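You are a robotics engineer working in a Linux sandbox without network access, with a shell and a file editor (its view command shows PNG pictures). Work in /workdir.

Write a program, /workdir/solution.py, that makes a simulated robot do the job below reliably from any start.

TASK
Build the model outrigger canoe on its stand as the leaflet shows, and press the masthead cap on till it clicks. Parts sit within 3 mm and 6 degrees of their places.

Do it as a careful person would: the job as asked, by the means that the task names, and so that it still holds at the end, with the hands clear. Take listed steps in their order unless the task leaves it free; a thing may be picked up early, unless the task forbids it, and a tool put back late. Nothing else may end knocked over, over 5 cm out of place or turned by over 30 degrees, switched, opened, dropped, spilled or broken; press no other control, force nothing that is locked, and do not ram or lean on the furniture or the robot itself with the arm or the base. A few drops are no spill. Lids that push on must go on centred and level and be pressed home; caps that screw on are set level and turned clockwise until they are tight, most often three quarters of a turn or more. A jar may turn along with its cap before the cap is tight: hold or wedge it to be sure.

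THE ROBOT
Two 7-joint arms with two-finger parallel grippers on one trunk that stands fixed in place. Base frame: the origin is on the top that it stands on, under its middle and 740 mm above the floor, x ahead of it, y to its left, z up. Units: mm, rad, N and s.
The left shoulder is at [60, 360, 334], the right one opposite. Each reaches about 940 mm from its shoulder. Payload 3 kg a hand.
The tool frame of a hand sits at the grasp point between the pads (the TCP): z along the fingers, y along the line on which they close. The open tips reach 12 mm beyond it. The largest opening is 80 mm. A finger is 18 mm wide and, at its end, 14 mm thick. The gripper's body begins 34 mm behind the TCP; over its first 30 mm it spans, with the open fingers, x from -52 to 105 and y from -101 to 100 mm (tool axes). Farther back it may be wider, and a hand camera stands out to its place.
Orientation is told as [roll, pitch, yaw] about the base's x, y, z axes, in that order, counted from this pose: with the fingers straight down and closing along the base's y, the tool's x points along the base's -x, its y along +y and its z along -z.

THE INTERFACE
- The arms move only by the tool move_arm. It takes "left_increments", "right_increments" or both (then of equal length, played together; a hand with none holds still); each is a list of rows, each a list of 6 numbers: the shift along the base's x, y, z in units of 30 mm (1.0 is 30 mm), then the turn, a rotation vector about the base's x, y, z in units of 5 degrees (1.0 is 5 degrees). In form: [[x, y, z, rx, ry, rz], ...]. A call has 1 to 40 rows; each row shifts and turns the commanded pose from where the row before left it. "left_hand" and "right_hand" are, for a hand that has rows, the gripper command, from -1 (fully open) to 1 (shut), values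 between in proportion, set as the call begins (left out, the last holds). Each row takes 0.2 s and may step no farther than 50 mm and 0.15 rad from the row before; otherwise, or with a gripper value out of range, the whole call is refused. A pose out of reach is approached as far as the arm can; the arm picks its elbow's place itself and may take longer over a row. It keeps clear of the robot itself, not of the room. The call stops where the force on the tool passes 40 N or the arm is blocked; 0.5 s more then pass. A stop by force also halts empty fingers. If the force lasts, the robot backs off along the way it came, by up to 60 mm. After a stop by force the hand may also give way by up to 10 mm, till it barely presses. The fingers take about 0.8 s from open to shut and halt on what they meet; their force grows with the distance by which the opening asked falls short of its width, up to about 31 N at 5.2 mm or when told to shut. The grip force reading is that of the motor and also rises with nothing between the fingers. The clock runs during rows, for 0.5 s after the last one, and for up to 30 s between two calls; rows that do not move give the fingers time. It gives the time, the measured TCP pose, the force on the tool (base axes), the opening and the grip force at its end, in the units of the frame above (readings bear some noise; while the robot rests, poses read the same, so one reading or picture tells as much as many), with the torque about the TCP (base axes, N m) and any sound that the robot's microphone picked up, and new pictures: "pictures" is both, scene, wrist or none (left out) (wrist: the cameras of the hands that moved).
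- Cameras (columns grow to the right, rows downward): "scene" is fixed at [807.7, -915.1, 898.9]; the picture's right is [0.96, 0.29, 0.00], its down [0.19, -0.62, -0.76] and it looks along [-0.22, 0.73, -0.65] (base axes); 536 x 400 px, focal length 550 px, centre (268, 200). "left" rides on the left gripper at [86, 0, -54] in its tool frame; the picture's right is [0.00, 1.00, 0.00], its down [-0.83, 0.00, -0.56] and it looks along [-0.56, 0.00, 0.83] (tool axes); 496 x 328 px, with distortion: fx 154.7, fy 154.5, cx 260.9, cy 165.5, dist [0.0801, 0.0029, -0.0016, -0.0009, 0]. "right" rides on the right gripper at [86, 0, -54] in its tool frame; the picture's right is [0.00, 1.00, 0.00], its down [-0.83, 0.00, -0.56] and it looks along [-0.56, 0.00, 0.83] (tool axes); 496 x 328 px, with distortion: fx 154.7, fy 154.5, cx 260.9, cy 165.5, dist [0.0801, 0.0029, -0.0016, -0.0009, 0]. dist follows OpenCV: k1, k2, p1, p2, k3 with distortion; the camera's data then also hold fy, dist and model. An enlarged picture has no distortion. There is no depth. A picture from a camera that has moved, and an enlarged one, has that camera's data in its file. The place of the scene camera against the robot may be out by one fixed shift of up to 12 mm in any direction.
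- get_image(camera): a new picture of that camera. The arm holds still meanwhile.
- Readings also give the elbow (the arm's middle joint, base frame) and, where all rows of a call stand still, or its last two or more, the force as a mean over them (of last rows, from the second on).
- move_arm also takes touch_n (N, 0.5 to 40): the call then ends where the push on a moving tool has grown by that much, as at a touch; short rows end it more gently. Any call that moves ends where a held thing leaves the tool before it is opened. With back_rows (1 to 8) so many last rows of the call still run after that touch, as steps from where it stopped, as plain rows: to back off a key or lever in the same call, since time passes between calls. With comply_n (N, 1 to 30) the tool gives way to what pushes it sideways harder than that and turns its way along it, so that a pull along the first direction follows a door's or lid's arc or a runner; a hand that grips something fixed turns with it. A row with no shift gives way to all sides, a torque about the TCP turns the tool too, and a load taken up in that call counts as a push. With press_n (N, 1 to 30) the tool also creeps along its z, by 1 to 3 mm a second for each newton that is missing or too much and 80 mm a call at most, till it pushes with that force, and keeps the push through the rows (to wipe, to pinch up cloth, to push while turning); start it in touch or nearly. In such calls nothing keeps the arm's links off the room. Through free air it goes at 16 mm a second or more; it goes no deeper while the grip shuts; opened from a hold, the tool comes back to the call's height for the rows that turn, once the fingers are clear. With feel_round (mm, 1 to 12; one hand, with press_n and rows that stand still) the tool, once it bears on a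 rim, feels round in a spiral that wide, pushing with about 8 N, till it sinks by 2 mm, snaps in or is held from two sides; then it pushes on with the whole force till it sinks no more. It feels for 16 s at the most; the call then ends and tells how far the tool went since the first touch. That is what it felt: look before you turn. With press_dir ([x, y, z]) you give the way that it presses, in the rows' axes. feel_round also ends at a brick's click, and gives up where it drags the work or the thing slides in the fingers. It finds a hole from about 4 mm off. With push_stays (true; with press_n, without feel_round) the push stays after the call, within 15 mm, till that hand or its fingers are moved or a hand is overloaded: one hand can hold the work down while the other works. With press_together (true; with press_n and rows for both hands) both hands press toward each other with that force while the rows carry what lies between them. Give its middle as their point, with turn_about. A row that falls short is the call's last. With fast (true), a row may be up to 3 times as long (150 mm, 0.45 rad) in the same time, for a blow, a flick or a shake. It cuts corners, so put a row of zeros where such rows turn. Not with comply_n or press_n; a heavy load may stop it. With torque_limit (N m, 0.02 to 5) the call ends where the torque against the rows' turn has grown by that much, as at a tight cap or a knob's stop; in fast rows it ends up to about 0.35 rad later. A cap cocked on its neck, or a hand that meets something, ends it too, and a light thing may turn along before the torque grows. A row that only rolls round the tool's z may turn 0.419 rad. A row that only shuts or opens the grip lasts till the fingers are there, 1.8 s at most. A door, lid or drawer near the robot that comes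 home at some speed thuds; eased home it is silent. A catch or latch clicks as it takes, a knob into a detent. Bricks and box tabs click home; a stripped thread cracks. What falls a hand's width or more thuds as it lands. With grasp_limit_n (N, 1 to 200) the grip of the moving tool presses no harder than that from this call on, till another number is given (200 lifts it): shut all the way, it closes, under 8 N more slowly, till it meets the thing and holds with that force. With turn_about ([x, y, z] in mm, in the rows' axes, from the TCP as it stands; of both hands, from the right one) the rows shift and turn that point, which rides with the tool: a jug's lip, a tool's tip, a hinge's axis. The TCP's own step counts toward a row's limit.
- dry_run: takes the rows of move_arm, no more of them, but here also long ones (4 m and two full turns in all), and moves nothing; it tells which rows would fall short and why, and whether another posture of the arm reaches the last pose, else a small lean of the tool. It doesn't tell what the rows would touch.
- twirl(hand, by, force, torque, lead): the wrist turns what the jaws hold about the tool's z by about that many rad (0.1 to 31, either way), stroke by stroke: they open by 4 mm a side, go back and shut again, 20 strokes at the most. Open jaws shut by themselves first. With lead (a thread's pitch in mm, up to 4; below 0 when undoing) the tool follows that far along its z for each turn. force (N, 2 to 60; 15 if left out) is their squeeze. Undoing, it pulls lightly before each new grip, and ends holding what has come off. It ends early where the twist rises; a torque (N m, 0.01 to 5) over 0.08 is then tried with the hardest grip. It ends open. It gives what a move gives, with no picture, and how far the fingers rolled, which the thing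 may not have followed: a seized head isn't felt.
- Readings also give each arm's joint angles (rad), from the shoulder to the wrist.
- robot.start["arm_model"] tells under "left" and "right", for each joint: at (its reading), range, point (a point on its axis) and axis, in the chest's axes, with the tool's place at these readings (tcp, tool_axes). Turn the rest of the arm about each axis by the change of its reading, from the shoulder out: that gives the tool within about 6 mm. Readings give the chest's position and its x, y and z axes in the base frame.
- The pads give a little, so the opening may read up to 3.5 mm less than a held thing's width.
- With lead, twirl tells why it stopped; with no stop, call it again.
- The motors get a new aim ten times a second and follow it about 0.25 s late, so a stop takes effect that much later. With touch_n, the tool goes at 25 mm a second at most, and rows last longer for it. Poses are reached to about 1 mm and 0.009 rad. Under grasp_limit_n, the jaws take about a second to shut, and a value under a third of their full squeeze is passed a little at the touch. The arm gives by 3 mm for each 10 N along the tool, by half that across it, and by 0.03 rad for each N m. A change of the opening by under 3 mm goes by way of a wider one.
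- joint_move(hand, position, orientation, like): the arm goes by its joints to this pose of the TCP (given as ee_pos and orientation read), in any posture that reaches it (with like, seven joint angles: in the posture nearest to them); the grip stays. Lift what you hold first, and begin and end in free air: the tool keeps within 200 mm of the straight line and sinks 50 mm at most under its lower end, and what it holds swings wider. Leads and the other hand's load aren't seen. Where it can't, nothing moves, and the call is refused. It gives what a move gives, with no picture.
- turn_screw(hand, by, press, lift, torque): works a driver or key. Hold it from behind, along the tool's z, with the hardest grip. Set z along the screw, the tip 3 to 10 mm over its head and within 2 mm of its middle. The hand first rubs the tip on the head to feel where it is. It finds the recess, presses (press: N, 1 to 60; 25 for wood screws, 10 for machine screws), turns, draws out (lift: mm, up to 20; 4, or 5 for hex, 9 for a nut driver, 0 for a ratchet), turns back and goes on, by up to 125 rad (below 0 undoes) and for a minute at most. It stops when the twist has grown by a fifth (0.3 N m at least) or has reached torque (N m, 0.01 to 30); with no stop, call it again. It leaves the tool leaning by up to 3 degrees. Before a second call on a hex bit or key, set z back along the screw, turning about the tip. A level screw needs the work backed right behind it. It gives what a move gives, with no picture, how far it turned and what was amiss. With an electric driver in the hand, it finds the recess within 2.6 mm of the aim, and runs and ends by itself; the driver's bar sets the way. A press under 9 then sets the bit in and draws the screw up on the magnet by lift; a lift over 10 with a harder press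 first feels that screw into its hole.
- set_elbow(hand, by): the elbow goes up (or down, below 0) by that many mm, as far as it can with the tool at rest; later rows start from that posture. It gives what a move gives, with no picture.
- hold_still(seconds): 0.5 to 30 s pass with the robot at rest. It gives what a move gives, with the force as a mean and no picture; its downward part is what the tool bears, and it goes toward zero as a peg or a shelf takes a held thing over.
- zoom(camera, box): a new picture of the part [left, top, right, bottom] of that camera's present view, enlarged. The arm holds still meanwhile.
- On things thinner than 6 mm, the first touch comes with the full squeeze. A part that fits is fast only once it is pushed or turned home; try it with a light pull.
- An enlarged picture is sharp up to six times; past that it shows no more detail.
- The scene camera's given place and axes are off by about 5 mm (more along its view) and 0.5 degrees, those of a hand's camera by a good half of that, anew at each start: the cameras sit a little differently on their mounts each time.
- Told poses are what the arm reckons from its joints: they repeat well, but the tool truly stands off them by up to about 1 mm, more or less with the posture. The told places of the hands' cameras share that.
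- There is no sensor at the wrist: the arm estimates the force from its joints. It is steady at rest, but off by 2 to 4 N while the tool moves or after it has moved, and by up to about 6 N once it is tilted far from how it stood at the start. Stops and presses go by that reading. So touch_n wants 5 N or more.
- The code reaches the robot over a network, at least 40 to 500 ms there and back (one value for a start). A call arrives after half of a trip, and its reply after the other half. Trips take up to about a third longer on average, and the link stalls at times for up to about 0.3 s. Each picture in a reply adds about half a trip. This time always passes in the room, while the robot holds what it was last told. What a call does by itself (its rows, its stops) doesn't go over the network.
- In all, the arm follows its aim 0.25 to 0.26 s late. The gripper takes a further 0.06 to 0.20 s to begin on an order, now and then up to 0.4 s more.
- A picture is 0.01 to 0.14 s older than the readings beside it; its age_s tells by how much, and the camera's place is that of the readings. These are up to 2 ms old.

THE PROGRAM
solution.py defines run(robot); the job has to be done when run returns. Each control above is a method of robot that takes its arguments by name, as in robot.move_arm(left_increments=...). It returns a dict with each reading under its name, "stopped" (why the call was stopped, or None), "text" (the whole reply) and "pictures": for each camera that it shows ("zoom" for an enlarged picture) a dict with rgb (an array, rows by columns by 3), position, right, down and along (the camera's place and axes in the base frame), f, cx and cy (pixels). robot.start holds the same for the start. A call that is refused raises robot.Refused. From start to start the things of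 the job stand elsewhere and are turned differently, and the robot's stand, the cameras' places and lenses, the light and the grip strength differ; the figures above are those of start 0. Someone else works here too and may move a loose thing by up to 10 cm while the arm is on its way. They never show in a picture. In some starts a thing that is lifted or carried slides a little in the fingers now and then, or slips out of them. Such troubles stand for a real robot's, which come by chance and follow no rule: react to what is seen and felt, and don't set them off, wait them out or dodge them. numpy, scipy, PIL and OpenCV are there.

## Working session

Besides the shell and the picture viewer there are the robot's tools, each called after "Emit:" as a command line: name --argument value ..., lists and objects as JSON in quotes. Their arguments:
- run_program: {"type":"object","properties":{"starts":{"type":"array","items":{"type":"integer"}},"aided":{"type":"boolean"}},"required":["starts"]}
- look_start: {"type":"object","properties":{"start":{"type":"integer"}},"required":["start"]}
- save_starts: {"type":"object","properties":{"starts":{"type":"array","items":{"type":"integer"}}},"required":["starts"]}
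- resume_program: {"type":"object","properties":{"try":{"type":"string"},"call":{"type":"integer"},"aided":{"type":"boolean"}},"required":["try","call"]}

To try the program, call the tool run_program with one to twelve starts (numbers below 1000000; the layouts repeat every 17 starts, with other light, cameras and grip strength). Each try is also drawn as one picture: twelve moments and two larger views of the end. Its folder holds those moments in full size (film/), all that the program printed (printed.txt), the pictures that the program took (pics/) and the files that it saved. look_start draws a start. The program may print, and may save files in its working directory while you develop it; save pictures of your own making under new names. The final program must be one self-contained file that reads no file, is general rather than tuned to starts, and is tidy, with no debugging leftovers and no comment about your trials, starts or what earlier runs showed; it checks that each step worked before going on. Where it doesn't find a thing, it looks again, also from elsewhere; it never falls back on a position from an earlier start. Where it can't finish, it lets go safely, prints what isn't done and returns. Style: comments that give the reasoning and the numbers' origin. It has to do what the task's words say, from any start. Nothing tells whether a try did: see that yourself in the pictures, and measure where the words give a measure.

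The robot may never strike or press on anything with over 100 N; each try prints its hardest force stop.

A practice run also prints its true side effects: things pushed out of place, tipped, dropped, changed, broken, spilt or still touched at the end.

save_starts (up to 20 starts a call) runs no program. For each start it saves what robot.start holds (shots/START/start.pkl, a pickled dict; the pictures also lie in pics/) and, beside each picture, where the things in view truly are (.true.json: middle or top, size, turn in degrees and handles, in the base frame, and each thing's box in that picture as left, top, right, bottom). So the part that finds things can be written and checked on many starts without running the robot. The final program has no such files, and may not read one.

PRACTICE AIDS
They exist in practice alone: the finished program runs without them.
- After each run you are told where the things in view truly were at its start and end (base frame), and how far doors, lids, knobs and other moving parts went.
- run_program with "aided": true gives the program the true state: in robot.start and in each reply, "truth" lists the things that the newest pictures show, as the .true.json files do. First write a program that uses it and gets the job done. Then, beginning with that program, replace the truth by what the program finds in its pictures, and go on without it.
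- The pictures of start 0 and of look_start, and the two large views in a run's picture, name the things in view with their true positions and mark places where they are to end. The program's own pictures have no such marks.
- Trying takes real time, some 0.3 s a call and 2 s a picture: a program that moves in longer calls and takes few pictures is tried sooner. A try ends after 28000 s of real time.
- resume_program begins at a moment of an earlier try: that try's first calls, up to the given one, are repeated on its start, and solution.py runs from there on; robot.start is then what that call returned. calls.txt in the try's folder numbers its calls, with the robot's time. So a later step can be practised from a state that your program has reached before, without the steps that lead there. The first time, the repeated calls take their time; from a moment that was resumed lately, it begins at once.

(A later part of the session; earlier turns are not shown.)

Emit:
run_program --starts '[39686,714008,561003,833005,306013]'

```text
start 39686: the program ran to its end; ended at 1104 s after 733 calls; force stops 0; side effects: none; picture: runs/032_start39686/film.png
truly, at the start (base frame, mm): canoe hull middle [385.0, -47.0, 42.0], turned 90.0 degrees; outrigger float middle [520.0, 423.0, 29.0], turned 26.0 degrees; cross boom middle [575.0, -245.0, 24.0], turned 180.0 degrees; outrigger float middle [570.0, 290.0, 41.0], turned 180.0 degrees; cross boom middle [575.0, -295.0, 24.0], turned 180.0 degrees; mast block middle [508.0, -363.0, 15.0], turned 0.0 degrees; stern seat middle [273.0, -267.0, 5.0], turned -49.0 degrees; canoe rudder middle [375.0, -265.0, 51.0], turned 90.0 degrees; canoe tiller middle [635.0, -149.0, 26.0], turned 90.0 degrees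; canoe mast middle [575.0, 342.0, 93.0], turned 90.0 degrees; lateen sail middle [387.0, 255.0, 112.0], turned 90.0 degrees; masthead cap middle [435.0, 270.0, 21.0], turned -96.0 degrees; model stand middle [560.0, 10.0, 33.0], turned 90.0 degrees; canoe work board middle [505.0, 10.0, 66.0], turned 90.0 degrees
truly, at the end (base frame, mm): canoe hull middle [560.0, 12.0, 54.0], turned 90.0 degrees; outrigger float middle [640.0, 10.0, 53.0], turned 90.0 degrees; cross boom middle [560.0, 69.0, 73.0], turned -180.0 degrees; outrigger float middle [480.0, 10.0, 53.0], turned -90.0 degrees; cross boom middle [560.0, -50.0, 73.0], turned 180.0 degrees; mast block middle [560.0, 17.0, 77.0], turned -90.0 degrees; stern seat middle [561.0, -89.0, 73.0], turned 90.0 degrees; canoe rudder middle [561.0, -159.0, 71.0], turned 90.0 degrees; canoe tiller middle [561.0, -125.0, 94.0], turned 90.0 degrees; canoe mast middle [558.0, 13.0, 149.0], turned 90.0 degrees; lateen sail middle [552.0, 11.0, 202.0], turned 92.0 degrees; masthead cap middle [555.0, 10.0, 228.0], turned -96.0 degrees
the hand has no room to grip the seat
The canoe is built and its cap has clicked.

start 714008: the program ran to its end; ended at 1217 s after 721 calls; force stops 0; side effects: none; picture: runs/032_start714008/film.png
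truly, at the start (base frame, mm): canoe hull middle [385.0, -47.0, 42.0], turned 90.0 degrees; outrigger float middle [520.0, 423.0, 29.0], turned 26.0 degrees; cross boom middle [575.0, -245.0, 24.0], turned 180.0 degrees; outrigger float middle [570.0, 290.0, 41.0], turned 180.0 degrees; cross boom middle [575.0, -295.0, 24.0], turned 180.0 degrees; mast block middle [508.0, -363.0, 15.0], turned 0.0 degrees; stern seat middle [273.0, -267.0, 5.0], turned -49.0 degrees; canoe rudder middle [375.0, -265.0, 51.0], turned 90.0 degrees; canoe tiller middle [635.0, -149.0, 26.0], turned 90.0 degrees; canoe mast middle [575.0, 342.0, 93.0], turned 90.0 degrees; lateen sail middle [387.0, 255.0, 112.0], turned 90.0 degrees; masthead cap middle [435.0, 270.0, 21.0], turned -96.0 degrees; model stand middle [560.0, 10.0, 33.0], turned 90.0 degrees; canoe work board middle [505.0, 10.0, 66.0], turned 90.0 degrees
truly, at the end (base frame, mm): canoe hull middle [560.0, 13.0, 54.0], turned 90.0 degrees; outrigger float middle [480.0, 10.0, 53.0], turned 90.0 degrees; cross boom middle [560.0, -50.0, 73.0], turned -180.0 degrees; outrigger float middle [640.0, 11.0, 53.0], turned -90.0 degrees; cross boom middle [560.0, 70.0, 73.0], turned -180.0 degrees; mast block middle [560.0, 18.0, 77.0], turned -90.0 degrees; stern seat middle [560.0, -89.0, 73.0], turned 90.0 degrees; canoe rudder middle [560.0, -158.0, 71.0], turned 90.0 degrees; canoe tiller middle [560.0, -125.0, 94.0], turned 90.0 degrees; canoe mast middle [557.0, 14.0, 149.0], turned 89.0 degrees; lateen sail middle [552.0, 12.0, 202.0], turned 90.0 degrees; masthead cap middle [555.0, 10.0, 228.0], turned -171.0 degrees
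the hand has no room to grip the seat
the hand has no room to grip the seat
the hand has no room to grip the seat
The canoe is built and its cap has clicked.

start 561003: the program ran to its end; ended at 1294 s after 732 calls; force stops 0; side effects: none; picture: runs/032_start561003/film.png
truly, at the start (base frame, mm): canoe hull middle [435.0, -47.0, 42.0], turned 90.0 degrees; outrigger float middle [620.0, 235.0, 41.0], turned 180.0 degrees; cross boom middle [625.0, -245.0, 24.0], turned 180.0 degrees; outrigger float middle [620.0, 290.0, 41.0], turned 180.0 degrees; cross boom middle [625.0, -295.0, 24.0], turned 180.0 degrees; mast block middle [457.0, -359.0, 18.0], turned -117.0 degrees; stern seat middle [546.0, -197.0, 17.0], turned -145.0 degrees; canoe rudder middle [425.0, -265.0, 51.0], turned 90.0 degrees; canoe tiller middle [685.0, -150.0, 26.0], turned 90.0 degrees; canoe mast middle [625.0, 342.0, 93.0], turned 90.0 degrees; lateen sail middle [437.0, 255.0, 112.0], turned 90.0 degrees; masthead cap middle [686.0, 416.0, 7.0], turned 39.0 degrees; model stand middle [610.0, 10.0, 33.0], turned 90.0 degrees; canoe work board middle [555.0, 10.0, 66.0], turned 90.0 degrees; canoe leaflet middle [261.0, 24.0, 133.0], turned 88.0 degrees
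truly, at the end (base frame, mm): canoe hull middle [611.0, 13.0, 54.0], turned 90.0 degrees; outrigger float middle [690.0, 10.0, 53.0], turned -90.0 degrees; cross boom middle [610.0, -50.0, 73.0], turned -180.0 degrees; outrigger float middle [531.0, 10.0, 53.0], turned -90.0 degrees; cross boom middle [611.0, 70.0, 73.0], turned 180.0 degrees; mast block middle [611.0, 18.0, 77.0], turned -90.0 degrees; stern seat middle [611.0, -89.0, 73.0], turned -90.0 degrees; canoe rudder middle [611.0, -158.0, 71.0], turned 90.0 degrees; canoe tiller middle [611.0, -125.0, 94.0], turned 90.0 degrees; canoe mast middle [608.0, 14.0, 149.0], turned 89.0 degrees; lateen sail middle [603.0, 11.0, 202.0], turned 92.0 degrees; masthead cap middle [605.0, 10.0, 228.0], turned -4.0 degrees
truly, parts that move: yellow box inner wall turns from 90 (shut) to 0 (open) degrees: 0 at the start, 0 to 0 on the way, 0 at the end; yellow box wall top turns from 90 (shut) to 0 (open) degrees: -0 at the start, -0 to -0 on the way, -0 at the end
The canoe is built and its cap has clicked.

start 833005: the program ran to its end; ended at 1357 s after 808 calls; force stops 0; side effects: none; picture: runs/032_start833005/film.png
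truly, at the start (base frame, mm): canoe hull middle [435.0, -197.0, 42.0], turned 90.0 degrees; outrigger float middle [392.0, 143.0, 41.0], turned -88.0 degrees; cross boom middle [625.0, -395.0, 24.0], turned 180.0 degrees; outrigger float middle [705.0, 170.0, 41.0], turned 101.0 degrees; cross boom middle [625.0, -445.0, 24.0], turned 180.0 degrees; mast block middle [431.0, -507.0, 19.0], turned 100.0 degrees; stern seat middle [502.0, -333.0, 17.0], turned -111.0 degrees; canoe rudder middle [425.0, -415.0, 51.0], turned 90.0 degrees; canoe tiller middle [685.0, -299.0, 26.0], turned 90.0 degrees; canoe mast middle [625.0, 192.0, 93.0], turned 90.0 degrees; lateen sail middle [437.0, 105.0, 112.0], turned 90.0 degrees; masthead cap middle [488.0, -137.0, 21.0], turned -19.0 degrees; model stand middle [610.0, -140.0, 33.0], turned 90.0 degrees; canoe work board middle [555.0, -140.0, 66.0], turned 90.0 degrees
truly, at the end (base frame, mm): canoe hull middle [610.0, -137.0, 54.0], turned 90.0 degrees; outrigger float middle [690.0, -140.0, 53.0], turned -90.0 degrees; cross boom middle [610.0, -200.0, 73.0], turned -180.0 degrees; outrigger float middle [530.0, -140.0, 53.0], turned 90.0 degrees; cross boom middle [611.0, -80.0, 73.0], turned 180.0 degrees; mast block middle [611.0, -132.0, 77.0], turned 90.0 degrees; stern seat middle [610.0, -239.0, 73.0], turned -90.0 degrees; canoe rudder middle [610.0, -308.0, 71.0], turned 90.0 degrees; canoe tiller middle [610.0, -275.0, 94.0], turned 90.0 degrees; canoe mast middle [608.0, -135.0, 149.0], turned 90.0 degrees; lateen sail middle [602.0, -138.0, 202.0], turned 90.0 degrees; masthead cap middle [605.0, -139.0, 228.0], turned 9.0 degrees; canoe leaflet middle [250.0, -118.0, 133.0], turned 85.0 degrees
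The canoe is built and its cap has clicked.

start 306013: the program ran to its end; ended at 1272 s after 691 calls; force stops 0; side effects: none; picture: runs/032_start306013/film.png
truly, at the start (base frame, mm): canoe hull middle [435.0, -47.0, 42.0], turned 90.0 degrees; outrigger float middle [620.0, 235.0, 41.0], turned 180.0 degrees; cross boom middle [625.0, -245.0, 24.0], turned 180.0 degrees; outrigger float middle [519.0, 398.0, 30.0], turned 61.0 degrees; cross boom middle [625.0, -295.0, 24.0], turned 180.0 degrees; mast block middle [416.0, -328.0, 21.0], turned 39.0 degrees; stern seat middle [567.0, -185.0, 17.0], turned -174.0 degrees; canoe rudder middle [425.0, -265.0, 51.0], turned 90.0 degrees; canoe tiller middle [685.0, -150.0, 26.0], turned 90.0 degrees; canoe mast middle [625.0, 342.0, 93.0], turned 90.0 degrees; lateen sail middle [437.0, 255.0, 112.0], turned 90.0 degrees; masthead cap middle [633.0, 383.0, 8.0], turned -176.0 degrees; model stand middle [610.0, 10.0, 33.0], turned 90.0 degrees; canoe work board middle [555.0, 10.0, 66.0], turned 90.0 degrees; canoe leaflet middle [255.0, -18.0, 133.0], turned 95.0 degrees
truly, at the end (base frame, mm): canoe hull middle [610.0, 13.0, 54.0], turned 90.0 degrees; outrigger float middle [690.0, 10.0, 53.0], turned -90.0 degrees; cross boom middle [610.0, -50.0, 73.0], turned -180.0 degrees; outrigger float middle [530.0, 10.0, 53.0], turned -90.0 degrees; cross boom middle [610.0, 70.0, 73.0], turned -180.0 degrees; mast block middle [610.0, 17.0, 77.0], turned 90.0 degrees; stern seat middle [610.0, -89.0, 73.0], turned -90.0 degrees; canoe rudder middle [610.0, -159.0, 71.0], turned 90.0 degrees; canoe tiller middle [610.0, -125.0, 94.0], turned 90.0 degrees; canoe mast middle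 [608.0, 14.0, 149.0], turned 91.0 degrees; lateen sail middle [602.0, 11.0, 202.0], turned 92.0 degrees; masthead cap middle [605.0, 10.0, 228.0], turned 4.0 degrees
The canoe is built and its cap has clicked.
```

View /workdir/runs/032_start39686/film.png

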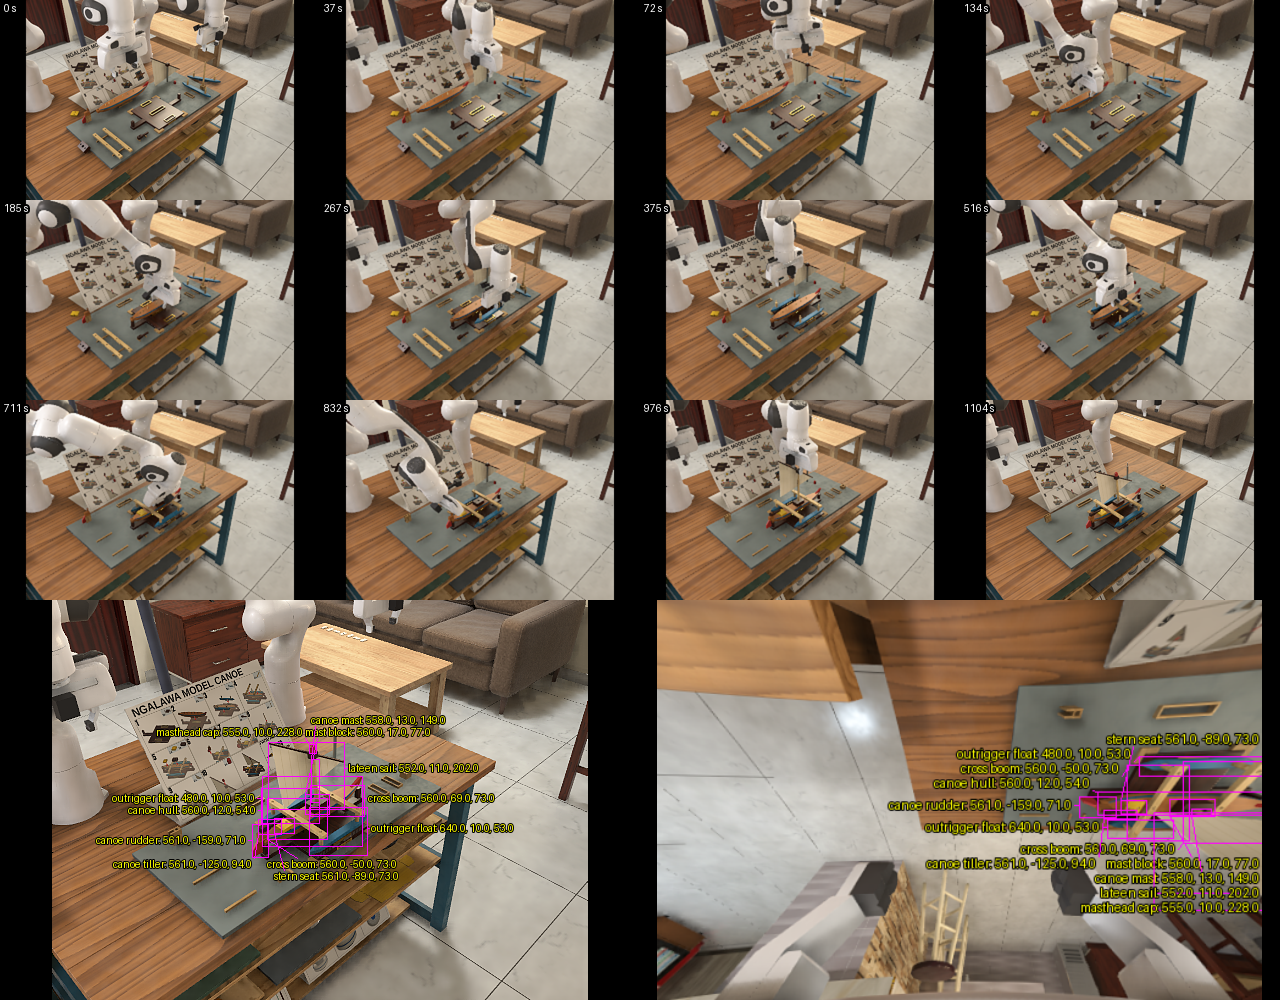

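```bash
cd /workdir; cmp solution.py dev/final_032.py && cmp solution.py runs/032_start306013/solution.py && echo same; grep -nE "\blog\(|dump\(|truth|pickle|[^.]\bopen\(|usage\(" solution.py | grep -v "np.log"; grep -nE "^(import|from) " solution.py
```

```text
same
548:# For each paint, as sampled from pictures: redness log(R/G), yellowness log(G/B), log brightness;
1416:    def open(self, gap):
10:import collections
11:import contextlib
12:import functools
13:import itertools
14:import re
16:import cv2
17:import numpy as np
18:from scipy.optimize import least_squares
19:from scipy.spatial import ConvexHull
20:from scipy.spatial.transform import Rotation
```

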